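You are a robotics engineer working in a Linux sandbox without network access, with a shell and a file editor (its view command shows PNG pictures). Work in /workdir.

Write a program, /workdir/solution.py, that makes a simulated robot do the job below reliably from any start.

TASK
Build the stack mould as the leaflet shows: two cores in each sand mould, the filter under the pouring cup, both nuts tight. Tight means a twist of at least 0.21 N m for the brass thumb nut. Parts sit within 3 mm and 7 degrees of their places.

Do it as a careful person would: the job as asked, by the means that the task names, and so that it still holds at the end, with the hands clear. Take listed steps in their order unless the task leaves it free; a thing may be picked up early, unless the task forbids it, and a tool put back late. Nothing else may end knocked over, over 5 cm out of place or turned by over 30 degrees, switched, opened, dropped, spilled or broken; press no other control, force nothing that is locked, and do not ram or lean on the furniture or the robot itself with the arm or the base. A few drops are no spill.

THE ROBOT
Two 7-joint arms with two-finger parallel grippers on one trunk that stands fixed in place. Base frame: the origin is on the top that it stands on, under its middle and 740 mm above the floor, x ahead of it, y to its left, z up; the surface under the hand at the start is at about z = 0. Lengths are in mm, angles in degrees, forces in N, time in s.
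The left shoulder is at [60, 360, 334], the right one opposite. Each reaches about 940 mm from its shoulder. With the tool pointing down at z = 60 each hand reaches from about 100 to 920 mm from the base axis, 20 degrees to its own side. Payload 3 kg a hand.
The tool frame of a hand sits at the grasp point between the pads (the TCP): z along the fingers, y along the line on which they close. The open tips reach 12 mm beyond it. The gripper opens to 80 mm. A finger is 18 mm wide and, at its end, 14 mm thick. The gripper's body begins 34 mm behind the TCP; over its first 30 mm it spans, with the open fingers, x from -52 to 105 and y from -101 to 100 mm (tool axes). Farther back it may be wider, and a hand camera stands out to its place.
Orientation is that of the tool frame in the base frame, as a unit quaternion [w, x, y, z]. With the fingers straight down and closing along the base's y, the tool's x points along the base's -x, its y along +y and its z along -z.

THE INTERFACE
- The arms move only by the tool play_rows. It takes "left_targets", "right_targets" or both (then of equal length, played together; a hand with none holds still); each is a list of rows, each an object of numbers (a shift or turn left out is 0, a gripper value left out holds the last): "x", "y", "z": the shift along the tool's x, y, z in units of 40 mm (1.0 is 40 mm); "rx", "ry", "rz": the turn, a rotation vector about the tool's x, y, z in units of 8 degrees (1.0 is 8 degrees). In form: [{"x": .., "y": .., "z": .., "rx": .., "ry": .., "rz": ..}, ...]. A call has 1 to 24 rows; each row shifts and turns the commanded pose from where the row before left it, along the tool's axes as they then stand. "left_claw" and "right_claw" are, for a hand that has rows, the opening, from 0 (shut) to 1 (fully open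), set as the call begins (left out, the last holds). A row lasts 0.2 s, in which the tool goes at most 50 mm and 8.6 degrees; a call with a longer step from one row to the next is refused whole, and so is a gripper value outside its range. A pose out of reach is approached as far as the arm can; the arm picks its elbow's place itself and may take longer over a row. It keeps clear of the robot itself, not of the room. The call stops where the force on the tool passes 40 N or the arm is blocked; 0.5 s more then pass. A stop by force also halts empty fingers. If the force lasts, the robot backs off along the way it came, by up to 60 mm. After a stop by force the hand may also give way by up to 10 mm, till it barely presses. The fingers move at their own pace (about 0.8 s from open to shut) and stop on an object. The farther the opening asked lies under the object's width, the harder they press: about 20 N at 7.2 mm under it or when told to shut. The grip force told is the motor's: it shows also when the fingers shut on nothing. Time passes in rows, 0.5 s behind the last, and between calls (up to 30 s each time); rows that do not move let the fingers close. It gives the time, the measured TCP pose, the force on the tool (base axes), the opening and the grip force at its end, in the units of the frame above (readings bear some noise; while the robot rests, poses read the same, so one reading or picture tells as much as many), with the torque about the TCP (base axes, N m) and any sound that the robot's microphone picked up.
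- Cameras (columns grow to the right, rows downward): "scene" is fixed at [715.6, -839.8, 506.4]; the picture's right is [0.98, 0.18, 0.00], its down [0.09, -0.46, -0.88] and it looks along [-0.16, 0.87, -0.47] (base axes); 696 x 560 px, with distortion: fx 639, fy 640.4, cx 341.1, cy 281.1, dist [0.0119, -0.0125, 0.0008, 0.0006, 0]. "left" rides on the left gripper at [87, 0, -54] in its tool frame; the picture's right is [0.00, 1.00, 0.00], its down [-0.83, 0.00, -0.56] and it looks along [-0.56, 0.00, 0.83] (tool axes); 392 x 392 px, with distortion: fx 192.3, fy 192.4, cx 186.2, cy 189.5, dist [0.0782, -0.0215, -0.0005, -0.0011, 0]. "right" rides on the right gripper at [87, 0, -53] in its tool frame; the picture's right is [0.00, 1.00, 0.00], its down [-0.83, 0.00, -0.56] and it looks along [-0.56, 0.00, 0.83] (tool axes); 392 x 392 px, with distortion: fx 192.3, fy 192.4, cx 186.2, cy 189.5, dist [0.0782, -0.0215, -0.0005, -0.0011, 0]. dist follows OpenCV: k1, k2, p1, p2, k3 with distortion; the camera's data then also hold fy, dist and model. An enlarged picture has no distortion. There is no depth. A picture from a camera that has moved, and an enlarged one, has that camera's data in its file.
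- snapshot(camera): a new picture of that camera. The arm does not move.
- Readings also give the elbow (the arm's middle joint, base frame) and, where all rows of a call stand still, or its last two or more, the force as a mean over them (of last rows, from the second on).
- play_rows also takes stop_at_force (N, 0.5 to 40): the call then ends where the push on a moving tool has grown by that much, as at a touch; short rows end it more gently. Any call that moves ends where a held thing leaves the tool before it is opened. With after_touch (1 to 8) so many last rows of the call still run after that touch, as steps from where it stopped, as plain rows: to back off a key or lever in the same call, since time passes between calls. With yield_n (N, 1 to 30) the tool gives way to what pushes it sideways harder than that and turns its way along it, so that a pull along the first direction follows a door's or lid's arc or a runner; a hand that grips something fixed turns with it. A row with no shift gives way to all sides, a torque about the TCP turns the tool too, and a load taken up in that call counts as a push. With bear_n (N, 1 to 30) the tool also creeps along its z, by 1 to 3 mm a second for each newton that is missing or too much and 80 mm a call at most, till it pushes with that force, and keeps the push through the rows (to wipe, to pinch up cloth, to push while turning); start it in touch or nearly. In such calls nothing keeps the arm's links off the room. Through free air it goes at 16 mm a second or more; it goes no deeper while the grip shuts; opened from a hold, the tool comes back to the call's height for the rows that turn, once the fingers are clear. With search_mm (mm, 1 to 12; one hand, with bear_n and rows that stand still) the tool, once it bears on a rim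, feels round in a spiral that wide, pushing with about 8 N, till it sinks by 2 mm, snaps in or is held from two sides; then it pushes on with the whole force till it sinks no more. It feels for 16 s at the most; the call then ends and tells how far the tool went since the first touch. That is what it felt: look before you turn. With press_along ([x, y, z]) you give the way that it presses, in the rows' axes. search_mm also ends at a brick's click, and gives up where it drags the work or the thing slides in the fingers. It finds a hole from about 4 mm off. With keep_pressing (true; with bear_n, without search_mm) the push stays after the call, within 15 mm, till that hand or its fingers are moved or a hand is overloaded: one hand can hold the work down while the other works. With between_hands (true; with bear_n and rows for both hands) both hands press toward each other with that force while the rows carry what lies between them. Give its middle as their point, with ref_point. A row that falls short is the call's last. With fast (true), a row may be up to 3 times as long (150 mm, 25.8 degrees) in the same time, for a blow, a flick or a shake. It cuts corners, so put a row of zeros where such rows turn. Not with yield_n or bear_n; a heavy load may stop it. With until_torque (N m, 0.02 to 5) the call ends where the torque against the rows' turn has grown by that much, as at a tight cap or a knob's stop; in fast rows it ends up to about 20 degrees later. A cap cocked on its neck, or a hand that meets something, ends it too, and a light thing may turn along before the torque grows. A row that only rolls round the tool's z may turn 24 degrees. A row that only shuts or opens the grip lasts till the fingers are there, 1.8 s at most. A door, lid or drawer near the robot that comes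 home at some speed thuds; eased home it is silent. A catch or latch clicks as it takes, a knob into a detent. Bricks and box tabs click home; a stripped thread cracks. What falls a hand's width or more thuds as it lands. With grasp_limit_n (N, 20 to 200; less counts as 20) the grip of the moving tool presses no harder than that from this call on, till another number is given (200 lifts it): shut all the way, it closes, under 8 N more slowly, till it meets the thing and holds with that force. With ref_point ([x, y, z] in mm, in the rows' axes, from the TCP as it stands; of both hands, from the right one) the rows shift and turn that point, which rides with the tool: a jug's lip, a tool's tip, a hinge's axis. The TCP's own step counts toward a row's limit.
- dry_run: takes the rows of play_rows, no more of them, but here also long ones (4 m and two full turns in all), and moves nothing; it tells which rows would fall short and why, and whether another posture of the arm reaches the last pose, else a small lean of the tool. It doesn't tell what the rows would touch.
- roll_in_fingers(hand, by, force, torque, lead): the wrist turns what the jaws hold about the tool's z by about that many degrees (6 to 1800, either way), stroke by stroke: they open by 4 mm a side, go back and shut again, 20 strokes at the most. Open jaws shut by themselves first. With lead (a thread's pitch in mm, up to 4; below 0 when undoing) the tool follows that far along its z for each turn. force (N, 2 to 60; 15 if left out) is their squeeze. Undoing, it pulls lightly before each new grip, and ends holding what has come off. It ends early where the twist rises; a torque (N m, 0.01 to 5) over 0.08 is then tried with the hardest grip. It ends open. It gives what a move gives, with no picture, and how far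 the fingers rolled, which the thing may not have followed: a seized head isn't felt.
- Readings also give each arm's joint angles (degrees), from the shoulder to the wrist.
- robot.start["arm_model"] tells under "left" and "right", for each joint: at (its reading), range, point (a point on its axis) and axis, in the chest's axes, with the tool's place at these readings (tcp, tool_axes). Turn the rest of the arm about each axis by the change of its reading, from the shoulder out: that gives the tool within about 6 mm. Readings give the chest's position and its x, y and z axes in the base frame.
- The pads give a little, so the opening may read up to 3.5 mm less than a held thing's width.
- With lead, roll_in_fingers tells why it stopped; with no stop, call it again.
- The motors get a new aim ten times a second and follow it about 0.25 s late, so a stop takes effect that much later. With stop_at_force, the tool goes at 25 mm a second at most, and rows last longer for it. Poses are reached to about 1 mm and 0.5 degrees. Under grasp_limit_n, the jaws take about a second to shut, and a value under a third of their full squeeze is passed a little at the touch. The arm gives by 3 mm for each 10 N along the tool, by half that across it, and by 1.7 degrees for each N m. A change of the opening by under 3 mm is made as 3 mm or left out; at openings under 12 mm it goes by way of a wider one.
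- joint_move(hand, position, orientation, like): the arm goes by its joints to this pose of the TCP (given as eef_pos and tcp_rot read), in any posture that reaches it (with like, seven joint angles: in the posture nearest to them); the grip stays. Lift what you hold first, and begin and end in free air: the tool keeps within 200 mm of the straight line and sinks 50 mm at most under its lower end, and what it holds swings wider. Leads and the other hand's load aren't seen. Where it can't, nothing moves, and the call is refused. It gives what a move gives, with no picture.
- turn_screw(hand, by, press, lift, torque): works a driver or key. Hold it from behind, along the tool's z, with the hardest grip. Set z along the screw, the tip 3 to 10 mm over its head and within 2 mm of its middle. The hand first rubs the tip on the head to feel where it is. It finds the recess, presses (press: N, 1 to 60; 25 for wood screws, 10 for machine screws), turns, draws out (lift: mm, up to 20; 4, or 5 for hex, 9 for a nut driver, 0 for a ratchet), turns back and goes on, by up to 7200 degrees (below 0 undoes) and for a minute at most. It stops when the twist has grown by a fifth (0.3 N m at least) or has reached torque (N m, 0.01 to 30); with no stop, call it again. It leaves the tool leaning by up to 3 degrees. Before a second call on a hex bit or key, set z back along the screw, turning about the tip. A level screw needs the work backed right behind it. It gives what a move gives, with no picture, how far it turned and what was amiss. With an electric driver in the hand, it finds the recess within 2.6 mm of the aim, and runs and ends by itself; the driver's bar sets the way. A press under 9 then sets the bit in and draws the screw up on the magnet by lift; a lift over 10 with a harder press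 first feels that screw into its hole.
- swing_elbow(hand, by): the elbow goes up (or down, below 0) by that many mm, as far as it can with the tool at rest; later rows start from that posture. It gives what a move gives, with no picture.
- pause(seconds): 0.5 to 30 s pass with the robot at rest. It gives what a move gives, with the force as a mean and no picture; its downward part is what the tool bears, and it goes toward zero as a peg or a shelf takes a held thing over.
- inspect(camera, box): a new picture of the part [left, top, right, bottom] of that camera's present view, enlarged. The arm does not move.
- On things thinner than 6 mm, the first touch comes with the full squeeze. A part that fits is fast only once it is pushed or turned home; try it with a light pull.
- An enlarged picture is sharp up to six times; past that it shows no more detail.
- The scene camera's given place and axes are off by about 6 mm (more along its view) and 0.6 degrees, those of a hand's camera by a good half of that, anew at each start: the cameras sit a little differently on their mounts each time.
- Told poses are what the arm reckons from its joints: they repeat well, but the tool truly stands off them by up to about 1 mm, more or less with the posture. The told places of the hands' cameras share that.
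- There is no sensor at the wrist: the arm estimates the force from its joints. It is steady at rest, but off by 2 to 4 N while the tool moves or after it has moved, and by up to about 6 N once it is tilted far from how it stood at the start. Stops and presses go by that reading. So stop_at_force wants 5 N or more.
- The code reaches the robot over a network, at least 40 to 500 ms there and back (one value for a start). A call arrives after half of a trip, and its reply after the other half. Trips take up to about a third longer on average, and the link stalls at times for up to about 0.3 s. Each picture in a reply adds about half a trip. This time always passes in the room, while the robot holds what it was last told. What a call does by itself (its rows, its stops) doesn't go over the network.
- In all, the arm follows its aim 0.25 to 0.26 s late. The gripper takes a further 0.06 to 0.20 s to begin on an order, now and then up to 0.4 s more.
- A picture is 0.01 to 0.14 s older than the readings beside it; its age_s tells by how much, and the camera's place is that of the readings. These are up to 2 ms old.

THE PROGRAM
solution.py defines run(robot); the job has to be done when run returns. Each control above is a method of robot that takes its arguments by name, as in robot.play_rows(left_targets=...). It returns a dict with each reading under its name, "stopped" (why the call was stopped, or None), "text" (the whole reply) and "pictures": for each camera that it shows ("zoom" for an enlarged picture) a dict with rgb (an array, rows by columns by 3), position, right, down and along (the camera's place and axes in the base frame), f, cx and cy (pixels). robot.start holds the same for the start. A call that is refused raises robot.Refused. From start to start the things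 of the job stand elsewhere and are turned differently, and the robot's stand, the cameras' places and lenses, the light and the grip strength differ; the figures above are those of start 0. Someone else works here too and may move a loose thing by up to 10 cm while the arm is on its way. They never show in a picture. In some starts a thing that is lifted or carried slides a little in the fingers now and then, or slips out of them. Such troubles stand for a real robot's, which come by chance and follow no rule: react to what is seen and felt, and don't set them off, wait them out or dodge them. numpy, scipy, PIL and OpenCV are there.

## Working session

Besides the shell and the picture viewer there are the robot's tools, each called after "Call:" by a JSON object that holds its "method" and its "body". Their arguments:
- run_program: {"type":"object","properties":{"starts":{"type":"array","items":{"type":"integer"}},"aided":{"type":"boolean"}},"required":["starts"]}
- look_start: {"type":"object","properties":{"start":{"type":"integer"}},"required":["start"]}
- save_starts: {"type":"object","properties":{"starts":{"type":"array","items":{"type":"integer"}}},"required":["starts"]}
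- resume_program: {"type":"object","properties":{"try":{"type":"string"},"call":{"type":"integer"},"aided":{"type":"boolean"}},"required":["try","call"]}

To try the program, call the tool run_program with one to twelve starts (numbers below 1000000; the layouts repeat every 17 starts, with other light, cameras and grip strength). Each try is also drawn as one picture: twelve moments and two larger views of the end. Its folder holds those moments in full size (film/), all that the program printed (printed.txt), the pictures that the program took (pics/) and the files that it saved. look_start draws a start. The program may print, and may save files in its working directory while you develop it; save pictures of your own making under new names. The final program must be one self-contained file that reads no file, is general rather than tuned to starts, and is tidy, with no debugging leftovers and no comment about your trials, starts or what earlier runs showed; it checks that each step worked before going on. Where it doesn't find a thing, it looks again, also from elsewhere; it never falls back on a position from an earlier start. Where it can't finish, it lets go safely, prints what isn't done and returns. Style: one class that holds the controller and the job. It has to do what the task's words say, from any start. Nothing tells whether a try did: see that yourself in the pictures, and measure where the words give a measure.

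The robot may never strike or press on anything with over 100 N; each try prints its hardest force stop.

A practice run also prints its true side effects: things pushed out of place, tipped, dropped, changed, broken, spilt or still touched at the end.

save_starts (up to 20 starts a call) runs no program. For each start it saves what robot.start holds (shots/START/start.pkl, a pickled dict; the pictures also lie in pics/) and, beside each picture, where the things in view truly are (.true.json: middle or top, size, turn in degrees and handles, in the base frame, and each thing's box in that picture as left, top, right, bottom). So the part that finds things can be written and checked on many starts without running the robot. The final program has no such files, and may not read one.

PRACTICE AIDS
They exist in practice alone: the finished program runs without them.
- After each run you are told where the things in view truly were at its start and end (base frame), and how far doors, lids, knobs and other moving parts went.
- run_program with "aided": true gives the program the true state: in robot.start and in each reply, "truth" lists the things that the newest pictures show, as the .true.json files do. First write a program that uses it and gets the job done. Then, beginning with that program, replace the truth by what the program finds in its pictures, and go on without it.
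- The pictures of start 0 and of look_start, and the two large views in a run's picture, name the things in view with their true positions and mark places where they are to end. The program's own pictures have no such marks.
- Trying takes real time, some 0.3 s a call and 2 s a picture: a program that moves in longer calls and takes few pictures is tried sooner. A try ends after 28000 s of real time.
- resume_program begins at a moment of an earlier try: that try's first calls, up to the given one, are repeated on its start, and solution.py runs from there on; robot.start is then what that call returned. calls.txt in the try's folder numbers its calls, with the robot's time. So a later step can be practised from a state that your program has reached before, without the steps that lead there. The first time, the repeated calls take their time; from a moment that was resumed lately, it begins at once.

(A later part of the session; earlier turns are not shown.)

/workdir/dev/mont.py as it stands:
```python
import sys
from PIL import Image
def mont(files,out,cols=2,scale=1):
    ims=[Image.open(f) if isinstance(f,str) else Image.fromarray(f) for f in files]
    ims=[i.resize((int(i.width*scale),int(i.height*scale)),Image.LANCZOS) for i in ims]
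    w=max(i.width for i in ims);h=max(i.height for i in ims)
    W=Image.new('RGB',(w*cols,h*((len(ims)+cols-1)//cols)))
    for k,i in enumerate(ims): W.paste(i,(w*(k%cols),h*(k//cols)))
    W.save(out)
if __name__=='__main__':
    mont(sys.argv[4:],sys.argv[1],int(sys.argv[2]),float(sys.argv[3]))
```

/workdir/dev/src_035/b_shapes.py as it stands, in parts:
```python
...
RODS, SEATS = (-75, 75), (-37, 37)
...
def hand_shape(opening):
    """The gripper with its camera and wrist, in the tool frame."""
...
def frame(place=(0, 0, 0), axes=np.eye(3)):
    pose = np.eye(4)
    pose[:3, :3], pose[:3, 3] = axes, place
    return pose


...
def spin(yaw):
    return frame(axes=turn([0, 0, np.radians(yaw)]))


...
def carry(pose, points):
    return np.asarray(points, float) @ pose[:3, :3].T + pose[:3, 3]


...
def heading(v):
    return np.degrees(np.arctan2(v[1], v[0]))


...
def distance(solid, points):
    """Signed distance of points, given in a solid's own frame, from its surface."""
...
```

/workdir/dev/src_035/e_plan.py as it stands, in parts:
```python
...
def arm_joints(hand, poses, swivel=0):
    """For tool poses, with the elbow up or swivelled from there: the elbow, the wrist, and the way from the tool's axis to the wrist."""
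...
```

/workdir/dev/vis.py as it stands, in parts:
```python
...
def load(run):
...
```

```bash
cd /workdir && sed -n 360,400p runs/035_start69/printed.txt | cut -c1-230; echo ...; sed -n 425,442p runs/035_start69/printed.txt | cut -c1-230;  echo ...; sed -n 485,502p runs/035_start69/printed.txt | cut -c1-230
```

```text
      #374 t559 l n4 [ 234.9 -102.5   81.3] e[ 0.1 -0.1 -0.2] r0.0 F[ 1. -0. -0.] M[ 0.06  0.12 -0.04] w24.0 g0.1 q[  71   18   -2  138    1   24 -123] sag0  
STEP 10 mould 0 call 374 t 559 real 1209
      #376 t566 l n26 [400.1 469.  330.8] e[ 0.1 -1.   0.8] r0.3 F[-1. -1. -1.] M[ 0.19 -0.16  0.04] w24.0 g0.1 q[  4 -36 -20 152 -13  64  -7] sag8  
  PLAN 0.2s mould [ 193.9 -115.6   24.7] yaw 168.2 lean 0.3 s0.00 right final True w58 c6.7 [ 202.1 -115.6   40.2] tw 63 tilt -0 roll 12 -> [420.5  68.1 130.6] tw 31 tilt 0 roll 12
      #378 t570 r n18 [420.7  68.3 272.8] e[ 0.2  0.2 -1.2] r0.1 F[-1. -3.  1.] M[ 0.35 -0.29  0.19] w67.8 g0.0 q[ 28  13  23 110  -2  70 -74] sag1  
   holder v113 base [414.1  74.6  97.2] yaw 125.6 lean 0.0 s0.43 moved [-0.29  1.04  0.09] sup [0.66] | true [414.0, 74.0, 97.0] 126.0 0
      #380 t572 r n4 [420.8  68.1 222.3] e[ 0.1 -0.2 -0.5] r0.0 F[-0. -0.  2.] M[ 0.05 -0.15  0.22] w67.8 g0.1 q[ 28  17  22 113  -4  64 -73] sag2  
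   holder v114 base [414.1  74.4  97.1] yaw 125.5 lean 0.0 s0.43 moved [-0.08 -0.19 -0.08] sup [0.58 0.68] | true [414.0, 74.0, 97.0] 126.0 0
      #382 t576 r n11 [ 202.1 -116.2  113.7] e[-0.  -0.6  0.3] r0.2 F[-0.  0.  0.] M[ 0.17 -0.04  0.09] w67.8 g0.0 q[  36  -13   29  170    6   33 -110] sag2  
   confirm v115 True mould [ 193.  -116.3   22.9] yaw 168.2 lean 0.7 s0.00 moved [-0.9 -0.7 -1.8] sup [0.68] | true [194.0, -117.0, 24.0] 168.0 0
      #384 t579 r n10 [ 201.3 -116.6   67.3] e[-0.1 -0.4  0.8] r0.2 F[-1. -1.  1.] M[ 0.07 -0.1   0.33] w67.8 g0.0 q[  30    0   30  169   -8   22 -101] sag-0  
   confirm v116 True mould [ 193.6 -116.3   24.2] yaw 168.2 lean 0.5 s0.00 moved [0.6 0.  1.3] sup [0.68 0.7 ] | true [194.0, -117.0, 24.0] 168.0 0
      #386 t580 r n3 [ 201.3 -116.4   56.7] e[-0.5 -0.1  0.1] r0.2 F[ 1. -1.  0.] M[0.15 0.19 0.02] w67.8 g0.1 q[ 30   4  28 168 -17  20 -94] sag1  
      #387 t582 r n6 [ 201.7 -116.1   39.1] e[-0.1  0.2 -0.6] r0.2 F[ 0. -1.  1.] M[0.2  0.05 0.07] w67.8 g0.1 q[ 32   9  23 167 -28  18 -86] sag2  
      #388 t584 r n1 [ 201.6 -116.3   39.2] e[-0.1 -0.2  0.1] r0.1 F[ 0. -1.  1.] M[ 0.38 -0.02  0.04] w57.6 g27.2 q[ 32   9  23 167 -28  18 -86] sag2  
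      #389 t585 r n3 [ 202.1 -116.8   55.9] e[ 0.5 -0.5  0.7] r0.1 F[-2.  1.  8.] M[ 0.49 -0.05  0.11] w53.1 g0.0 q[ 29   4  28 168 -18  20 -93] sag1  
   !play: the mould is not in the fingers
Trying again: the mould is not in the fingers
      #391 t587 r n1 [ 202.1 -116.4   58.4] e[ 0.   0.  -0.2] r0.0 F[ 0. -2.  2.] M[0.18 0.06 0.12] w68.2 g0.0 q[ 29   3  28 168 -16  20 -94] sag0  
      #392 t590 r n9 [ 201.8 -116.5   98.4] e[-0.3 -0.1  0. ] r0.1 F[-0. -1. -1.] M[ 0.03 -0.18 -0.03] w68.2 g0.1 q[  34   -9   30  170    3   29 -108] sag2  
      #393 t595 r n23 [ 249.3 -188.3  441.8] e[-0.6  0.8  0.8] r0.2 F[-2. -0.  1.] M[ 0.   -0.34  0.09] w80.0 g0.0 q[ -3 -51  24 139  23 108  13] sag23  
    swing_elbow 23 t 596.6 [249.4, -188.3, 441.5] elbow [-107.0, -399.8, 611.9] q [ 18 -46  10 140  15 103  25] None None None 
      #401 t601 r n11 [ 559.8 -129.4  440.4] e[-0.1 -0.3 -0.6] r0.2 F[ 1. -0.  2.] M[ 0.06 -0.14  0.19] w80.0 g0.2 q[ 14  10  10  87   6 100  23] sag-0  
      #408 t607 r n13 [ 399.2 -470.   330.8] e[-0.8  0.   0.8] r0.1 F[-1. -1. -0.] M[0.21 0.04 0.17] w80.0 g0.0 q[ -4 -35 -12 152  -8  63 -11] sag3  
      #409 t609 l n7 [439.  369.1 440.6] e[-0.5 -1.1 -0.1] r0.2 F[ 2. -2. -1.] M[ 0.09  0.27 -0.14] w80.0 g0.1 q[ 11 -20 -10 121  -3  98   2] sag1  
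      #416 t613 l n8 [650.2 329.3 441.6] e[ 0.7 -0.9  0.9] r0.2 F[ 1.  0. -1.] M[-0.01  0.11  0.07] w80.0 g0.1 q[ 10  21 -10  72   4 106   1] sag1  
      #423 t634 l n11 [399.8 470.5 329.1] e[-0.2  0.5 -0.9] r0.5 F[ 0. -1. -0.] M[ 0.11 -0.03  0.23] w80.0 g0.0 q[  2 -36 -19 152 -12  63  -8] sag7  
      #427 t638 r n11 [ 305.8 -351.    55.8] e[0.2 0.7 0.3] r0.2 F[-0. -1. -1.] M[ 0.14 -0.18  0.33] w80.0 g0.1 q[  3  15  -3 152   5  58   1] sag0  
      #429 t640 r n7 [ 305.9 -204.    62.7] e[ 0.3 -0.3  0.4] r0.2 F[-0.  1. -1.] M[ 0.09 -0.32  0.49] w80.0 g0.2 q[ 12  16   9 148  20  59  11] sag0  
      #430 t641 r n2 [ 306.  -203.9   55.5] e[ 0.4 -0.2 -0. ] r0.2 F[-1.  0.  1.] M[-0.1  -0.53  0.41] w80.0 g0.0 q[ 12  18   9 147  20  58  11] sag0  
      #432 t643 r n5 [ 255.4 -277.6   90. ] e[0.1 0.1 0.1] r0.2 F[-2.  1.  1.] M[-0.16 -0.37  0.48] w80.0 g0.1 q[  8   3   5 161  15  60   6] sag0  
   study v143 True core [ 208.6 -275.9   20.7] yaw -46.4 lean 91.8 s0.61 -> core [ 210.5 -278.     8.9] yaw -45.9 lean 89.7 s0.70 | true [210.0, -278.0, 8.0] 134.0 90
      #434 t650 r n12 [ 399.4 -470.4  330.3] e[-0.6 -0.4  0.3] r0.1 F[-1. -1.  1.] M[ 0.07  0.07 -0.06] w80.0 g0.1 q[ -5 -35 -12 152  -8  63 -12] sag3  
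      #438 t655 l n17 [798.4 255.   87.8] e[-0.1  1.  -0.7] r0.2 F[-0. -0. -2.] M[ 0.17 -0.02  0.07] w80.0 g0.0 q[13 57 -7 66  6 63 -6] sag2  
      #440 t660 l n18 [844.4 285.1  88.5] e[0.6 0.6 0. ] r0.2 F[-0.  1. -1.] M[-0.22 -0.13 -0.07] w80.0 g0.1 q[   0   62   11   59  -16   58 -118] sag3  
      #442 t662 l n7 [817.8 185.6  88.7] e[0.1 0.2 0.2] r0.2 F[1. 1. 1.] M[-0.2   0.05  0.14] w80.0 g0.1 q[   2   58   17   67  -20   52 -149] sag6  
   study v146 True collar [823.9 270.7  16. ] yaw -0.0 lean 0.0 s0.53 -> collar [825.1 271.5  16.1] yaw -0.0 lean 0.0 s0.72 
      #447 t667 l n4 [824.8 235.2  89.3] e[-0.5  0.7 -0.5] r0.2 F[0. 2. 2.] M[-0.11  0.04  0.1 ] w80.0 g0.1 q[  -3   58   19   69  -21   52 -160] sag7  
      #450 t675 l n32 [799.2 157.3  95.3] e[0.6 0.1 0.4] r0.2 F[ 1.  0. -2.] M[ 0.07  0.2  -0.05] w80.0 g0.1 q[ 23  59 -14  63  19  62  66] sag4  
      #451 t676 l n2 [798.2 157.5  90.3] e[-0.4  0.3  0.5] r0.3 F[ 2.  0. -2.] M[-0.03  0.11  0.07] w80.0 g0.0 q[ 23  59 -14  63  19  61  66] sag4  
      #453 t681 l n17 [799.4 164.8  94.7] e[ 0.2 -0.1 -0.2] r0.3 F[0. 0. 0.] M[ 0.13 -0.04  0.13] w80.0 g0.0 q[ 16  60  -1  59  -3  65 -43] sag1  
...
STEP 10 mould 0 call 455 t 682 real 1420
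  PLAN 0.1s mould [ 193.1 -117.7   24.3] yaw 168.0 lean 3.6 s0.75 left final True w58 c7.9 [ 200.4 -122.    39.6] tw -73 tilt 0 roll -16 -> [410.2  81.9 130.6] tw 29 tilt 0 roll -12
      #457 t687 l n15 [409.7  82.  273.9] e[-0.5  0.1 -0.1] r0.3 F[2. 1. 0.] M[ 0.06  0.11 -0.05] w67.8 g0.0 q[ 24 -11  11 139  16  56 -30] sag0  
   holder v150 base [414.1  75.   96.9] yaw 125.5 lean 0.0 s0.43 moved [ 0.8   0.61 -0.19] sup [0.8] | true [414.0, 74.0, 97.0] 126.0 0
      #459 t689 l n4 [409.9  81.6 223.7] e[ 0.2 -0.4 -0.2] r0.2 F[-0.  2.  0.] M[-0.21 -0.31  0.18] w67.8 g0.1 q[ 24  -6  11 142  17  49 -31] sag0  
   holder v151 base [414.4  74.9  96.9] yaw 125.5 lean 0.0 s0.43 moved [ 0.21 -0.09 -0.02] sup [0.74 0.76] | true [414.0, 74.0, 97.0] 126.0 0
      #461 t694 l n20 [ 200.4 -122.8  123.6] e[ 0.  -0.8  0.1] r0.3 F[ 2.  0. -0.] M[ 0.07  0.14 -0.02] w67.8 g0.1 q[  48   20   28  126  -21   53 -101] sag5  
      #462 t695 l n2 [ 200.9 -122.6  118.2] e[ 0.5 -0.6  0.5] r0.3 F[-0. -1. -0.] M[ 0.14 -0.11  0.02] w67.8 g0.0 q[  48   21   27  126  -21   52 -101] sag5  
   confirm v152 True mould [ 194.4 -118.5   23.5] yaw 168.1 lean 0.3 s0.75 moved [ 1.2 -0.8 -0.8] sup [0.83] | true [194.0, -119.0, 24.0] 168.0 0
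      #464 t698 l n10 [ 202.  -121.6   71.8] e[ 0.1  0.4 -0.1] r0.4 F[ 0.  0. -2.] M[ 0.02 -0.11  0.15] w67.8 g0.1 q[ 48  26  26 128 -25  42 -99] sag7  
   confirm v153 True mould [ 194.3 -118.6   24.1] yaw 168.0 lean 0.2 s0.75 moved [-0.  -0.1  0.6] sup [0.73 0.7 ] | true [194.0, -119.0, 24.0] 168.0 0
      #466 t700 l n3 [ 201.8 -121.5   59.8] e[0.  0.5 0.4] r0.4 F[1. 1. 1.] M[-0.08 -0.06  0.16] w67.8 g0.0 q[ 49  28  24 127 -27  41 -97] sag7  
      #467 t702 l n7 [ 201.9 -123.    39.5] e[ 0.1 -1.  -0.1] r0.3 F[ 0. -0.  1.] M[0.04 0.06 0.24] w67.8 g0.1 q[ 50  31  23 126 -29  39 -96] sag8  
      #468 t703 l n1 [ 201.9 -123.    39.4] e[ 0.   0.  -0.1] r0.3 F[1. 0. 1.] M[-0.02 -0.08  0.1 ] w57.6 g26.6 q[ 50  31  23 126 -29  39 -96] sag8  
      #469 t704 l n3 [ 201.6 -122.2   55.3] e[-0.3  0.8 -0.1] r0.0 F[ 2. -2. -5.] M[0.12 0.22 0.  ] w57.6 g26.5 q[ 49  28  24 127 -28  40 -97] sag8  
   !play: the mould is not in the fingers
Trying again: the mould is not in the fingers
      #471 t708 l n1 [246.8 -78.6 107.4] e[0.2 0.  0.2] r0.2 F[ 0.  0. -1.] M[ 0.07 -0.03  0.06] w67.5 g0.2 q[ 42  17  25 133 -12  43 -86] sag3  
...
  SURVEY missing [] t 799.8
STEP 10 mould 0 call 531 t 800 real 1637
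  PLAN 0.2s mould [214.8 -98.9  25.2] yaw 4.6 lean 0.6 s0.78 right final True w58 c7.1 [206.8 -97.6  40.8] tw -101 tilt 0 roll -12 -> [416.6  67.3 130.4] tw 30 tilt 0 roll -12
      #534 t810 r n25 [416.2  67.1 274.4] e[-0.4 -0.2  0.4] r0.1 F[0. 0. 1.] M[ 0.15 -0.04  0.06] w67.8 g0.0 q[ 24   0  27 131  -6  38 -70] sag1  
   holder v187 base [413.9  73.9  97. ] yaw 125.5 lean 0.0 s0.43 moved [ 0.46 -0.94  0.07] sup [0.7] | true [414.0, 74.0, 97.0] 126.0 0
      #536 t812 r n4 [415.5  67.6 224. ] e[-0.7  0.5 -0.4] r0.0 F[-1. -0.  2.] M[-0.02  0.1   0.08] w67.8 g0.0 q[ 24   6  26 133 -11  31 -66] sag1  
   holder v188 base [413.9  74.   97. ] yaw 125.5 lean 0.0 s0.43 moved [-0.03  0.09  0.01] sup [0.68 0.71] | true [414.0, 74.0, 97.0] 126.0 0
      #538 t817 r n18 [206.4 -97.6 115.1] e[-0.4  0.   0. ] r0.1 F[-0. -1.  2.] M[0.03 0.09 0.11] w67.8 g0.1 q[ 31 -11  35 167   1  33  60] sag3  
   confirm v189 True mould [216.  -98.3  24.2] yaw 4.4 lean 0.4 s0.78 moved [ 1.1  0.6 -1.1] sup [0.77] | true [216.0, -98.0, 24.0] -176.0 0
      #540 t820 r n10 [208.  -96.8  69.4] e[0.1 0.4 0.4] r0.2 F[-0. -1.  1.] M[0.02 0.07 0.12] w67.8 g0.2 q[ 25   2  35 166 -20  23  74] sag1  
   confirm v190 True mould [216.  -98.1  24.5] yaw 4.4 lean 0.7 s0.78 moved [0.  0.2 0.3] sup [0.71 0.72] | true [216.0, -98.0, 24.0] -176.0 0
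      #542 t822 r n3 [207.6 -97.1  57.8] e[-0.3 -0.   0.2] r0.2 F[-2.  1.  2.] M[ 0.12 -0.24  0.17] w67.8 g0.1 q[ 25   6  32 165 -28  22  80] sag2  
      #543 t824 r n6 [208.  -96.9  40.5] e[0.1 0.2 0.5] r0.2 F[-0. -0.  1.] M[ 0.17 -0.18  0.09] w67.8 g0.0 q[ 28  11  27 163 -38  20  87] sag4  
      #544 t825 r n1 [208.1 -96.8  40.4] e[ 0.1  0.1 -0.1] r0.3 F[-3.  0.  1.] M[ 0.34 -0.45  0.12] w57.3 g27.3 q[ 28  11  27 163 -38  20  88] sag4  
      #545 t826 r n3 [208.6 -97.2  55.9] e[ 0.5 -0.4 -0.5] r0.1 F[-1. -0. -5.] M[ 0.1  -0.08  0.17] w57.3 g26.5 q[ 25   6  32 165 -29  21  80] sag2  
   !play: the mould is not in the fingers
Trying again: the mould is not in the fingers
      #547 t830 r n1 [265.9 -52.2 120.1] e[-0.1  0.1 -0.1] r0.1 F[-1. -1.  2.] M[ 0.1  -0.04  0.08] w67.8 g0.0 q[ 24  -2  34 158 -19  29  38] sag1  
```

```bash
cd /workdir && cat > /tmp/t.py <<'EOF'
exec(open('/workdir/dev/vis.py').read())
np.set_printoptions(suppress=True,precision=2)
view,L,V=load('035_start74')
for l in L[:60]:
    if l[0]=='base' : print(l[1],l[2][:2,3],round(heading(l[2][:3,0])),'->',l[3][:2,3],round(heading(l[3][:3,0])),l[4])
EOF
python /tmp/t.py; sed -n 17,40p runs/035_start74/printed.txt | cut -c1-160
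```

```text
[4] [120.92 115.42] 100 -> [123.65 111.45] 98 [0.19]
[4] [123.65 111.45] 98 -> [123.77 110.54] 99 [0.18]
[4] [131.02  39.67] 90 -> [128.32  42.58] 88 [0.19]
[4] [128.32  42.58] 88 -> [128.9   43.62] 86 [0.21]
[10, 13, 18, 8] [499.67  24.52] 95 -> [503.62  24.5 ] 93 [0.44 0.54 0.48 0.44]
[10, 13, 18, 8] [503.62  24.5 ] 93 -> [503.62  24.49] 93 [0.44 0.54 0.48 0.43]
[10, 13, 18, 8] [501.61  23.92] 95 -> [503.62  24.49] 93 [0.44 0.54 0.48 0.43]
[10, 13, 18, 8] [503.62  24.49] 93 -> [503.62  24.49] 93 [0.44 0.54 0.48 0.43]
[10, 13, 18, 5, 8] [502.82  29.02] 95 -> [503.48  24.91] 93 [0.42 0.53 0.4  0.3  0.5 ]
[10, 13, 18, 5, 8] [503.48  24.91] 93 -> [503.49  24.83] 93 [0.42 0.53 0.4  0.28 0.49]
[10, 13, 18, 5, 8] [505.77  29.42] 95 -> [503.49  24.91] 93 [0.42 0.53 0.4  0.3  0.5 ]
[10, 13, 18, 5, 8] [503.49  24.91] 93 -> [503.49  24.83] 93 [0.42 0.53 0.4  0.28 0.49]
      #58 t58 r n12 [ 249.8 -188.9  440.1] e[ 0.1  0.5 -0.8] r0.3 F[-0. -1. -1.] M[0.11 0.04 0.08] w80.2 g0.1 q[ 12 -47  14 140  17 104  22] sag7  
      #65 t61 r n11 [ 559.8 -130.6  440.7] e[ 0.1 -1.2 -0.2] r0.2 F[ 1.  1. -0.] M[-0.07 -0.05  0.08] w80.2 g0.0 q[  8  10  16  87   5 100  24] sag1  
      #76 t83 r n12 [ 492.7 -270.8  127.7] e[-0.8  0.9 -0.4] r0.5 F[-0.  1.  2.] M[ 0.01 -0.02 -0.01] w80.2 g0.0 q[  2   5   9 148  10  28  73] sag1  
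      #78 t87 r n14 [ 583.  -229.8   90. ] e[ 0.7  0.4 -0.3] r0.3 F[-1. -2.  0.] M[ 0.07 -0.12  0.02] w80.2 g0.1 q[ 2 47 14 87 -6 93  9] sag3  
      #80 t90 r n10 [ 519.5 -397.9  128.5] e[0.6 0.3 0.4] r0.2 F[ 1.  1. -0.] M[-0.09  0.19 -0.03] w80.2 g0.0 q[-19   8  15 143 -12  32 -44] sag1  
      #82 t94 r n17 [ 518.9 -312.8  127.9] e[ 0.1  0.2 -0.2] r0.2 F[ 0. -1. -1.] M[ 0.17 -0.22  0.07] w80.2 g0.0 q[ -26    8   30  148  -14   21 -153] sag1  
   calib right [ 2.03  0.17 -3.3 ] [0.11 0.07 0.12] [0.76 0.67 0.75 0.74]
      #84 t100 r n24 [ 399.8 -469.9  329.7] e[-0.2  0.1 -0.3] r0.3 F[ 1.  0. -1.] M[0.01 0.03 0.04] w80.2 g0.1 q[-51 -40  30 151  21  66 -35] sag19  
    swing_elbow 19 t 100.8 [400.1, -470.1, 330.0] elbow [-24.0, -271.2, 637.2] q [-36 -36  17 152  10  63 -27] None None None 
      #91 t108 l n25 [517.2 235.7 129.9] e[-0.2 -0.1  0.2] r0.2 F[ 0.  1. -1.] M[ 0.06  0.1  -0.09] w80.2 g0.0 q[   7    8    8  146   -6   22 -163] sag0  
      #93 t111 l n15 [461.1  76.6 225.4] e[-0.1 -0.4 -1.1] r0.4 F[-3. -0. -1.] M[-0.01  0.03 -0.21] w80.2 g0.0 q[ 16  17  34 118 -42  85 -32] sag5  
      #94 t114 l n10 [461.9  80.3  91. ] e[ 0.7  3.3 -0.6] r2.1 F[-3. 11.  4.] M[-1.48 -0.4   0.11] w80.2 g0.0 q[ 18  31  29 120 -52  74 -20] sag11  
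      #96 t117 l n13 [503.9 289.4 133.9] e[-0.1 -2.2  4.2] r1.3 F[-1. -1. -0.] M[ 0.16  0.01 -0.09] w80.2 g0.0 q[ -8   6  18 145 -13  34 -42] sag1  
      #97 t118 l n2 [504.5 289.9 131.7] e[ 0.5 -1.7  2. ] r0.6 F[1. 0. 1.] M[0.08 0.15 0.02] w80.2 g0.0 q[ -8   6  18 145 -12  33 -43] sag1  
      #99 t122 l n17 [510.5 167.9 155.7] e[-0.3 -0.2  1.1] r0.1 F[ 0.  0. -1.] M[ 0.09  0.05 -0.16] w80.2 g0.1 q[  6   8  16 139   5  35  75] sag1  
      #100 t124 l n3 [510.9 167.3 129.6] e[ 0.1 -0.8 -0.1] r0.1 F[-1.  1.  0.] M[-0.03  0.01  0.11] w80.2 g0.0 q[  7  11  15 139   4  31  76] sag1  
   calib left [ 1.35  2.71 -1.45] [0.3  0.19 0.11] [0.81 0.76 0.77 0.82]
      #102 t154 l n13 [400.  470.1 329.8] e[ 0.   0.1 -0.2] r0.4 F[0. 0. 0.] M[ 0.03 -0.05 -0.02] w80.2 g0.0 q[ -8 -35  -9 152  -6  63 -13] sag1  
      #106 t158 r n15 [ 665.9 -176.9   80.1] e[-1.3  0.8 -1.2] r0.4 F[-1. -0. -0.] M[ 0.06 -0.08 -0.02] w80.2 g0.2 q[-11  41  30 103 -23  47  41] sag15  
      #108 t160 r n8 [711.9 -46.2  81.1] e[-1.   0.6 -0.2] r0.3 F[-1. -1. -0.] M[ 0.35 -0.01 -0.07] w80.2 g0.0 q[  9  52  21  80 -15  52  83] sag9  
      #110 t162 r n6 [ 736.5 -152.5  116.4] e[-0.1 -1.1  0.7] r0.2 F[-0.  2. -0.] M[-0.13 -0.1   0.01] w80.2 g0.1 q[ -2  46  22  86 -14  54  74] sag9  
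   study v59 True core [661.4 -88.7   8.7] yaw -0.8 lean 90.3 s0.61 -> core [661.7 -87.4   8.6] yaw -1.0 lean 90.3 s0.70 | true [662.0, -88.0, 8.0] -1.0 90
      #115 t167 r n8 [ 558.4 -185.8   95.1] e[-0.  -0.4  0.4] r0.1 F[ 2.  1. -0.] M[0.09 0.16 0.01] w80.2 g0.1 q[-10  23  27 130 -11  31  77] sag6  
      #117 t169 r n8 [ 730.7 -139.    56.8] e[-0.9  0.6 -0. ] r0.1 F[ 0. -3. -0.] M[ 0.26 -0.03 -0.13] w80.2 g0.0 q[-10  72  35  57   5  80  59] sag17  
```

```bash
cd /workdir && f=runs/035_start77/printed.txt; grep -n "STEP\|PLAN\|Trying\|insert\|held v" $f | sed -n '/STEP 16/,$p' | cut -c1-215
```

```text
589:STEP 16 collar -75 call 573 t 826 real 1721
590:  PLAN 1.0s collar [781.7 227.4  16. ] yaw -0.0 lean 0.0 s0.61 left final True w22 c2.3 [781.4 228.1  25.2] tw -11 tilt -8 roll -0 -> [531.8  94.6 176.1] tw 9 tilt -8 roll 0
600:Trying again: something is in the way over the collar
641:STEP 16 collar -75 call 630 t 889 real 1839
642:  PLAN 0.3s collar [783.5 227.8  17.1] yaw -3.3 lean 0.9 s0.69 left final True w22 c4.7 [784.8 229.2  27.5] tw 100 tilt 22 roll -0 -> [532.3  93.5 178.3] tw 63 tilt 21 roll 0
659:STEP 16 collar -75 call 652 t 917 real 1882
660:  PLAN 0.3s collar [783.  228.1  16.5] yaw -0.0 lean 0.0 s0.67 left final True w22 c7.9 [784.3 229.3  27. ] tw 97 tilt 21 roll -0 -> [533.3  95.2 178.5] tw 105 tilt 21 roll 0
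675:STEP 16 collar -75 call 672 t 943 real 1920
676:  PLAN 0.3s collar [782.8 228.2  16.5] yaw -0.0 lean 0.0 s0.67 left final True w22 c11.0 [783.8 228.9  26.3] tw 91 tilt 14 roll -0 -> [531.3  93.  178.1] tw -33 tilt 14 roll 0
690:STEP 16 collar -75 call 691 t 967 real 1957
691:  PLAN 0.4s collar [783.1 228.2  16.8] yaw -0.2 lean 0.3 s0.68 left final True w22 c12.9 [784.1 229.6  27.2] tw 109 tilt 21 roll -0 -> [533.6  92.8 178.8] tw 27 tilt 21 roll 0
704:STEP 16 collar -75 call 710 t 993 real 1994
709:  PLAN 0.8s collar [788.8 363.9   6. ] yaw -0.0 lean 0.0 s0.62 left final True w22 c6.7 [787.2 362.5  16.6] tw 87 tilt -24 roll -0 -> [529.9  95.3 179.3] tw 51 tilt -24 roll 0
724:   held v239 turn 0.2 shift [-0.02  0.16 -0.51] sup [0.73] collar [528.8  96.5 223.1] yaw -65.4 lean 0.2 s0.00 
729:   held v240 turn 0.6 shift [ 0.19  0.12 -0.27] sup [0.82] collar [528.6  95.6 200.7] yaw -64.9 lean 0.5 s0.00 
739:   held v241 turn 1.6 shift [-2.13  0.13 -1.  ] sup [0.41] collar [531.3  94.8 173.1] yaw -65.2 lean 1.3 s0.00 
745:   held v242 turn 1.1 shift [-0.75  0.01 -0.42] sup [0.81] collar [530.3  95.6 176.1] yaw -65.0 lean 2.1 s0.00 
751:   held v243 turn 1.1 shift [-0.2   0.   -0.07] sup [0.84] collar [529.9  94.5 176.8] yaw -65.4 lean 1.1 s0.00 
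757:   held v244 turn 0.3 shift [-0.05 -0.01  0.  ] sup [0.88] collar [530.7  95.8 178. ] yaw -65.1 lean 0.3 s0.00 
763:   insert False
765:   held v245 turn 0.2 shift [-0.07 -0.01  0.16] sup [0.73] collar [527.9  96.1 221.3] yaw -65.0 lean 1.3 s0.00 
768:   insert False
771:   held v246 turn 0.7 shift [-0.12  0.02 -0.1 ] sup [0.88] collar [640.5 259.5  47.3] yaw -72.2 lean 7.4 s0.00 
776:STEP 16 collar -75 call 770 t 1073 real 2231
777:  PLAN 1.0s collar [641.1 259.5  16. ] yaw 0.0 lean 0.0 s0.00 left final True w22 c2.1 [641.1 259.5  24. ] tw -95 tilt 0 roll 0 -> [528.7  96.2 174.5] tw -75 tilt 0 roll 0
792:   held v251 turn 0.2 shift [ 0.11  0.28 -0.37] sup [0.87] collar [532.9  92.6 223.1] yaw 1.2 lean 0.4 s0.00 
801:   insert True
805:STEP 17 collar 75 call 794 t 1105 real 2293
806:  PLAN 0.3s collar [782.6 228.2  16.2] yaw -0.0 lean 0.0 s0.67 left final True w22 c4.8 [783.9 229.4  26.6] tw 97 tilt 21 roll -0 -> [395.4 151.8 177.6] tw 66 tilt 21 roll 0
822:STEP 17 collar 75 call 815 t 1131 real 2330
823:  PLAN 0.4s collar [783.  228.   16.3] yaw -0.0 lean 0.0 s0.68 left final True w22 c8.0 [784.3 229.2  26.7] tw 97 tilt 21 roll -0 -> [395.2 152.4 178.4] tw 18 tilt 21 roll 0
838:STEP 17 collar 75 call 835 t 1156 real 2371
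839:  PLAN 0.4s collar [783.  228.   16.5] yaw -0.0 lean 0.0 s0.69 left final True w22 c11.0 [784.2 229.4  26.9] tw 103 tilt 21 roll -0 -> [395.9 155.  178.8] tw 107 tilt 21 roll 0
852:STEP 17 collar 75 call 854 t 1184 real 2412
857:  PLAN 5.1s collar [782.5 228.3  16.2] yaw -0.0 lean 0.0 s0.69 left final False w22 c5.7 [782.8 228.9  29.1] tw -65 tilt -8 roll 0 -> [719.7 260.6  29. ] tw -6 tilt -8 roll 0
869:   held v273 turn 0.4 shift [-0.52  0.26 -0.72] sup [0.83] collar [720.5 259.   46.8] yaw 59.9 lean 0.5 s0.00 
874:STEP 17 collar 75 call 875 t 1213 real 2472
875:  PLAN 0.6s collar [721.7 259.   16. ] yaw 0.0 lean 0.0 s0.00 left final True w22 c2.9 [721.7 260.4  26. ] tw -36 tilt -16 roll 0 -> [394.4 155.  178.6] tw -43 tilt -16 roll 0
891:   held v278 turn 0.0 shift [-0.03  0.26 -0.69] sup [0.88] collar [395.8 153.5 223.1] yaw -29.1 lean 0.1 s0.00 
900:   insert True
904:STEP 18 nut -75 call 900 t 1245 real 2538
905:  PLAN 0.1s nut [821.5 187.9  17.3] yaw 0.0 lean 0.0 s0.59 left final True w29 c3.1 [821.5 187.9  25. ] tw 10 tilt -0 roll -0 -> [533.1  95.6 189. ] tw 27 tilt 0 roll 0
920:Trying again: the nut is not in the fingers
955:STEP 18 nut -75 call 956 t 1314 real 2659
956:  PLAN 0.1s nut [709.  154.3  17.3] yaw 0.0 lean 0.0 s0.48 left final True w29 c2.4 [709.  154.3  25. ] tw -45 tilt -0 roll 0 -> [530.   94.1 189.2] tw -33 tilt 0 roll 0
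972:Trying again: the nut is not in the fingers
1009:STEP 18 nut -75 call 1015 t 1392 real 2792
1010:  PLAN 0.1s nut [713.9 151.3  18.3] yaw 5.6 lean 0.2 s0.74 left final True w29 c2.8 [713.9 151.3  26. ] tw -88 tilt -0 roll -0 -> [530.2  93.9 189.4] tw -75 tilt 0 roll 0
1024:Trying again: the nut is not in the fingers
1054:STEP 18 nut -75 call 1060 t 1434 real 2870
1056:  PLAN 0.2s nut [712.9 151.   17.4] yaw 0.0 lean 0.0 s0.52 left final True w29 c2.8 [712.9 151.   25.1] tw 87 tilt 0 roll -0 -> [530.5  93.8 189. ] tw 81 tilt 0 roll 0
1071:   held v374 turn 0.4 shift [-0.23  0.22 -0.24] sup [0.89] nut [531.4  95.  225.3] yaw -17.5 lean 0.7 s0.00 
1076:   held v375 turn 0.2 shift [-0.01  0.09 -0.1 ] sup [0.94] nut [531.5  94.7 201.4] yaw -18.0 lean 0.2 s0.00 
1083:   held v376 turn 0.1 shift [-0.1   0.05  0.02] sup [0.95] nut [531.3  93.2 201.3] yaw -17.9 lean 0.2 s0.00 
1090:   held v377 turn 0.0 shift [-0.04  0.01 -0.05] sup [0.95] nut [532.1  92.9 201.5] yaw -17.4 lean 0.2 s0.00 
1097:   held v378 turn 0.0 shift [ 0.01  0.   -0.  ] sup [0.94] nut [531.4  92.  201.5] yaw -17.4 lean 0.2 s0.00 
1103:   insert False
1105:   held v379 turn 0.1 shift [ 0.01 -0.01 -0.  ] sup [0.94] nut [531.5  94.7 224.3] yaw -17.9 lean 0.2 s0.00 
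1110:   held v380 turn 0.1 shift [ 0.    0.01 -0.09] sup [0.95] nut [531.1  94.2 201.4] yaw -17.5 lean 0.1 s0.00 
1117:   held v381 turn 0.0 shift [ 0.05 -0.01 -0.04] sup [0.93] nut [531.4  93.1 201.6] yaw -17.5 lean 0.1 s0.00 
1124:   held v382 turn 0.0 shift [-0.03  0.02 -0.  ] sup [0.95] nut [531.7  92.6 201.5] yaw -17.5 lean 0.1 s0.00 
1131:   held v383 turn 0.0 shift [-0.04  0.01  0.03] sup [0.95] nut [531.4  92.1 201.4] yaw -17.8 lean 0.2 s0.00 
1137:   insert False
1140:   held v384 turn 0.0 shift [-0.04  0.02  0.  ] sup [0.95] nut [639.8 259.7  47.1] yaw -84.2 lean 0.3 s0.00 
1145:STEP 18 nut -75 call 1138 t 1558 real 3185
1146:  PLAN 0.1s nut [640.7 260.   17.3] yaw 0.0 lean 0.0 s0.00 left final True w29 c2.2 [640.7 260.   25. ] tw 73 tilt 0 roll 0 -> [531.4  94.4 189.1] tw 117 tilt 0 roll 0
1161:   held v389 turn 0.6 shift [-0.25  0.22 -0.68] sup [0.79] nut [530.1  94.  224.7] yaw 24.2 lean 0.6 s0.00 
1166:   held v390 turn 0.4 shift [ 0.04  0.07 -0.1 ] sup [0.85] nut [531.4  93.9 201.9] yaw 24.2 lean 0.3 s0.00 
1175:   insert True
1183:STEP 19 nut 75 call 1171 t 1751 real 3748
1184:  PLAN 6.3s nut [888.4 214.9  17.3] yaw 0.0 lean 0.0 s0.70 left final False w29 c3.1 [886.2 214.2  26. ] tw -107 tilt 28 roll -0 -> [520.1 380.   17.4] tw 43 tilt 20 roll 0
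1196:   held v394 turn 0.7 shift [-0.11  0.28 -0.5 ] sup [0.82] nut [519.1 381.9  39.3] yaw 161.6 lean 7.4 s0.00 
1201:STEP 19 nut 75 call 1188 t 1783 real 3807
1202:  PLAN 0.1s nut [519.9 380.4   7.3] yaw 0.0 lean 0.0 s0.00 left final True w29 c1.6 [519.9 380.4  15. ] tw -18 tilt 0 roll 0 -> [394.  154.3 189. ] tw 17 tilt 0 roll 0
1217:Trying again: the nut is not in the fingers
1247:STEP 19 nut 75 call 1234 t 1822 real 3889
1249:  PLAN 0.2s nut [516.4 378.9   7.4] yaw 0.0 lean 0.0 s0.59 left final True w29 c1.6 [516.4 378.9  15.1] tw -71 tilt -0 roll 0 -> [392.9 153.2 189.1] tw -36 tilt 0 roll 0
1264:   held v427 turn 0.4 shift [-0.61  0.22 -0.31] sup [0.82] nut [394.6 153.1 224.5] yaw 0.6 lean 0.4 s0.00 
1269:   held v428 turn 2.1 shift [-0.18  0.08 -0.24] sup [0.9] nut [394.8 154.3 201.2] yaw 1.0 lean 2.0 s0.00 
1276:   held v429 turn 2.1 shift [-0.04  0.03 -0.22] sup [0.92] nut [395.1 152.9 200.7] yaw 0.5 lean 4.1 s0.00 
1285:   insert True
1293:STEP 20 nut -75 call 1274 t 2072 real 4567
1305:STEP 21 cup 0 call 1284 t 2129 real 4739
1306:  PLAN 1.0s cup [751.6 200.5  36.2] yaw -0.0 lean 0.0 s0.65 left final True w56 c1.4 [751.6 200.5  60.2] tw -8 tilt -0 roll -0 -> [462.9 124.2 204.6] tw 10 tilt 0 roll 0
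1320:   held v437 turn 0.5 shift [ 0.29  0.24 -0.91] sup [0.16] cup [462.7 124.1 205.6] yaw 0.5 lean 0.3 s0.00 
1327:   insert True
```

```bash
cd /workdir && cat > /tmp/t.py <<'EOF'
exec(open('/workdir/dev/vis.py').read())
np.set_printoptions(suppress=True,precision=1)
view,L,V=load('035_start74')
for i,v in enumerate(V):
    if v['n']==95:
        T=v['tool']; print(i,T.round(2))
        base=frame((502,25,0))@spin(93.5)
        for x in RODS:
            for z in (150,175,194):
                p=carry(base,(x,0,z)); q=carry(inv(T),p[None]); print(p,q,distance(hand_shape(80),q))
        print(arm_joints('left',T[None]))
        cv2.imwrite('/tmp/m.png',cv2.imdecode(v['png'],1)[...,::-1])
EOF
python /tmp/t.py; cat dev/t_arm.py | head -30; ls runs/035_start74/film
```

```text
54 [[  0.1   1.    0.2 461.9]
 [  0.7  -0.2   0.7  80.3]
 [  0.7   0.   -0.7  91. ]
 [  0.    0.    0.    1. ]]
[506.6 -49.9 150. ] [[ -46.4   72.7 -122.4]] [21.]
[506.6 -49.9 175. ] [[ -29.2   73.3 -140.6]] [32.5]
[506.6 -49.9 194. ] [[ -16.2   73.7 -154.4]] [28.9]
[497.4  99.9 150. ] [[ 59.4  31.8 -24.2]] [39.3]
[497.4  99.9 175. ] [[ 76.5  32.4 -42.4]] [22.2]
[497.4  99.9 194. ] [[ 89.5  32.8 -56.2]] [18.8]
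(array([[207.8, 200.7, 578.4]]), array([[389.6,   4.9, 290.2]]), array([[-0.4,  0.7,  0.6]]))
import pickle,glob,numpy as np
exec(''.join(open(f).read() for f in sorted(glob.glob('/workdir/src/[a-z]_*.py'))))
from scipy.optimize import least_squares
M=pickle.load(open('/workdir/shots/0/start.pkl','rb'))['arm_model']
def fk(h,q):
    m=M[h]; T=np.eye(4); out=[]
    for a,p,q0,qi in zip(m['axis'],m['point'],m['at'],q):
        p=np.array(p)+(0,0,334); out.append((carry(T,p),T[:3,:3]@a))
        T=T@frame(p)@frame(axes=turn(np.radians(qi-q0)*unit(np.array(a))))@frame(-p)
    return T@frame(np.array(m['tcp'])+(0,0,334),Rotation.from_matrix(np.array(m['tool_axes']).T).as_matrix()),out
if __name__=='__main__':
    np.set_printoptions(suppress=True,precision=1); rng=np.random.default_rng(0)
    for h in SIDE:
        E=[]
        for k in range(4000):
            q=[rng.uniform(-20,60),rng.uniform(-30,70),0,rng.uniform(40,172),rng.uniform(-110,110),rng.uniform(5,110),rng.uniform(-200,110)]
            T,J=fk(h,q)
            if T[2,2]>-0.55: continue
            e,w,o=[x[0] for x in arm_joints(h,T[None])]; s=strain(h,T[None])[0]
            if np.isfinite(s): E.append((norm(w-J[5][0]),norm(e-J[3][0]),abs(q[4]),q[5],q[3],q[6],(-SIDE[h]*np.cross(T[:3,2],o))@J[5][1]))
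        E=np.array(E); print(h,len(E)); print(np.percentile(E,[0,1,50,95,99,100],axis=0))
    for pos,q in (((617,30.1,49.5),[48,58,-5,-46]),((610.9,36.7,81.7),[53,55,-11,-49])):
        for seed in (-60,60):
            r=least_squares(lambda x:fk('right',[*q[:3],*x,q[3]])[0][:3,3]-pos,[100,seed,40]); T,J=fk('right',[*q[:3],*r.x,q[3]])
            P=forearm('right',T[None],0)[0].reshape(15,-1,3); C=P[:,-1]+(0,0,56)
            print(r.x,r.cost,T[:3,2].round(2),'ball dist',norm(C[:5]-(482.8,30.2,194),axis=1),'strain',strain('right',T[None]))
00_0s.png
01_47s.png
02_87s.png
03_154s.png
04_193s.png
05_276s.png
06_347s.png
07_480s.png
08_593s.png
09_875s.png
10_1088s.png
11_1241s.png
```

```bash
cd /workdir && f=runs/035_start77/printed.txt; sed -n '589,600p;641,658p' $f | cut -c1-200 | sed 's/ q\[.*\] sag[-0-9]*//'
```

```text
STEP 16 collar -75 call 573 t 826 real 1721
  PLAN 1.0s collar [781.7 227.4  16. ] yaw -0.0 lean 0.0 s0.61 left final True w22 c2.3 [781.4 228.1  25.2] tw -11 tilt -8 roll -0 -> [531.8  94.6 176.1] tw 9 tilt -8 roll 0
      #575 t830 l n8 [532.5  94.9 274.4] e[0.7 0.3 0.4] r0.6 F[-1. -1. -0.] M[ 0.22  0.1  -0.09] w33.6 g0.1  
   holder v179 base [463.7 124.1  97.1] yaw 156.4 lean 0.0 s0.56 moved [0.35 0.13 0.21] sup [0.81] | true [463.0, 124.0, 97.0] 157.0 0
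      #577 t831 l n4 [532.8  94.8 224.8] e[ 0.3 -0.1  0.4] r0.1 F[-1. -1. -1.] M[0.21 0.   0.07] w33.6 g0.0  
   holder v180 base [463.5 124.6  97.8] yaw 156.4 lean 0.0 s0.56 moved [-0.22  0.48  0.7 ] sup [0.81 0.83] | true [463.0, 124.0, 97.0] 157.0 0
      #579 t834 l n11 [781.4 228.1 102.9] e[ 0.   0.  -0.4] r0.2 F[-0.  0.  0.] M[-0.01  0.09  0.03] w33.6 g0.1  
      #580 t835 l n2 [781.7 228.2  88.4] e[0.3 0.1 0.2] r0.1 F[-1. -1. -1.] M[0.11 0.09 0.02] w33.6 g0.0  
   confirm v181 True collar [783.7 227.9  16.1] yaw -0.0 lean 0.0 s0.61 moved [2.  0.5 0. ] sup [0.84] 
      #582 t837 l n10 [783.3 228.4  75.5] e[-0.1 -0.2 32.3] r0.2 F[-2. -0.  0.] M[ 0.16  0.01 -0.04] w33.6 g0.0 stopped in row 5 (left hand): TOUCH 
   !attempt: something is in the way over the collar
Trying again: something is in the way over the collar
STEP 16 collar -75 call 630 t 889 real 1839
  PLAN 0.3s collar [783.5 227.8  17.1] yaw -3.3 lean 0.9 s0.69 left final True w22 c4.7 [784.8 229.2  27.5] tw 100 tilt 22 roll -0 -> [532.3  93.5 178.3] tw 63 tilt 21 roll 0
      #632 t895 l n18 [532.3  94.  274. ] e[-0.   0.5  0. ] r0.2 F[-0.  0.  0.] M[ 0.27  0.11 -0.01] w33.8 g0.0  
   holder v210 base [462.8 123.6  97.9] yaw 156.9 lean 0.0 s0.56 moved [1.2  0.42 0.02] sup [0.84] | true [463.0, 124.0, 97.0] 157.0 0
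      #634 t897 l n4 [532.   94.5 224.2] e[-0.3  0.5  0.2] r0.1 F[ 0. -2.  1.] M[ 0.24  0.19 -0.02] w33.8 g0.1  
   holder v211 base [462.8 123.6  98.1] yaw 156.9 lean 0.0 s0.56 moved [0.   0.01 0.24] sup [0.87 0.83] | true [463.0, 124.0, 97.0] 157.0 0
      #636 t900 l n11 [785.2 228.8 104.6] e[ 0.4 -0.4 -1.2] r0.1 F[-1. -0. -1.] M[0.26 0.07 0.06] w33.8 g0.0  
      #637 t901 l n2 [784.4 228.6  90.6] e[-0.4 -0.6 -0.4] r0.1 F[-1.  1. -1.] M[-0.16 -0.08  0.  ] w33.8 g0.1  
   confirm v212 True collar [782.8 228.5  17. ] yaw -3.3 lean 1.1 s0.69 moved [-0.7  0.7 -0. ] sup [0.56] 
      #639 t904 l n9 [783.6 229.6  45.9] e[-0.5 -0.4  0. ] r0.3 F[0. 1. 1.] M[0.09 0.23 0.08] w33.8 g0.0  
   confirm v213 False collar [782.8 228.5  17. ] yaw -3.3 lean 1.1 s0.69 moved [0. 0. 0.] sup [0.57 0.  ] 
      dry_run left hand would fall short: row 1 (row 1: the arm is stretched; short by 31.0 mm and 62.0 degrees; another posture of the arm reaches the last pose)
      #645 t907 l n10 [787.1 281.2  94.4] e[ 0.2 -0.1 -0.5] r0.2 F[-2. -1. -0.] M[0.   0.02 0.  ] w80.0 g0.1  
    swing_elbow 24 t 908.3 [786.8, 281.6, 95.2] elbow [354.1, 292.9, 459.1] q [ 17  53 -15  73  13  60 -15] None None None 
      #647 t909 l n2 [786.9 281.2  89.7] e[ 0.  -0.1  0. ] r0.3 F[-2. -1.  1.] M[ 0.15  0.07 -0.13] w80.0 g0.1  
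      #649 t915 l n23 [776.2 147.8  89.8] e[ 0.1 -0.   0.1] r0.3 F[0. 1. 0.] M[ 0.03  0.38 -0.2 ] w80.0 g0.1  
      #651 t917 l n8 [799.  245.7  89.3] e[-0.3  0.2 -0.4] r0.1 F[-0. -1. -0.] M[0.22 0.09 0.14] w80.0 g0.0  
   study v216 True collar [782.8 228.5  17. ] yaw -3.3 lean 1.1 s0.69 -> collar [783.  228.1  16.5] yaw -0.0 lean 0.0 s0.67 
```

```bash
cd /workdir && python - <<'EOF'
import cv2,glob
ims=[cv2.imread(f) for f in ['runs/035_start74/film/02_87s.png','runs/035_start74/film/08_593s.png']]
print([i.shape for i in ims])
import numpy as np
cv2.imwrite('/tmp/m.png',np.hstack(ims))
EOF
```

```text
[(400, 640, 3), (400, 640, 3)]
```

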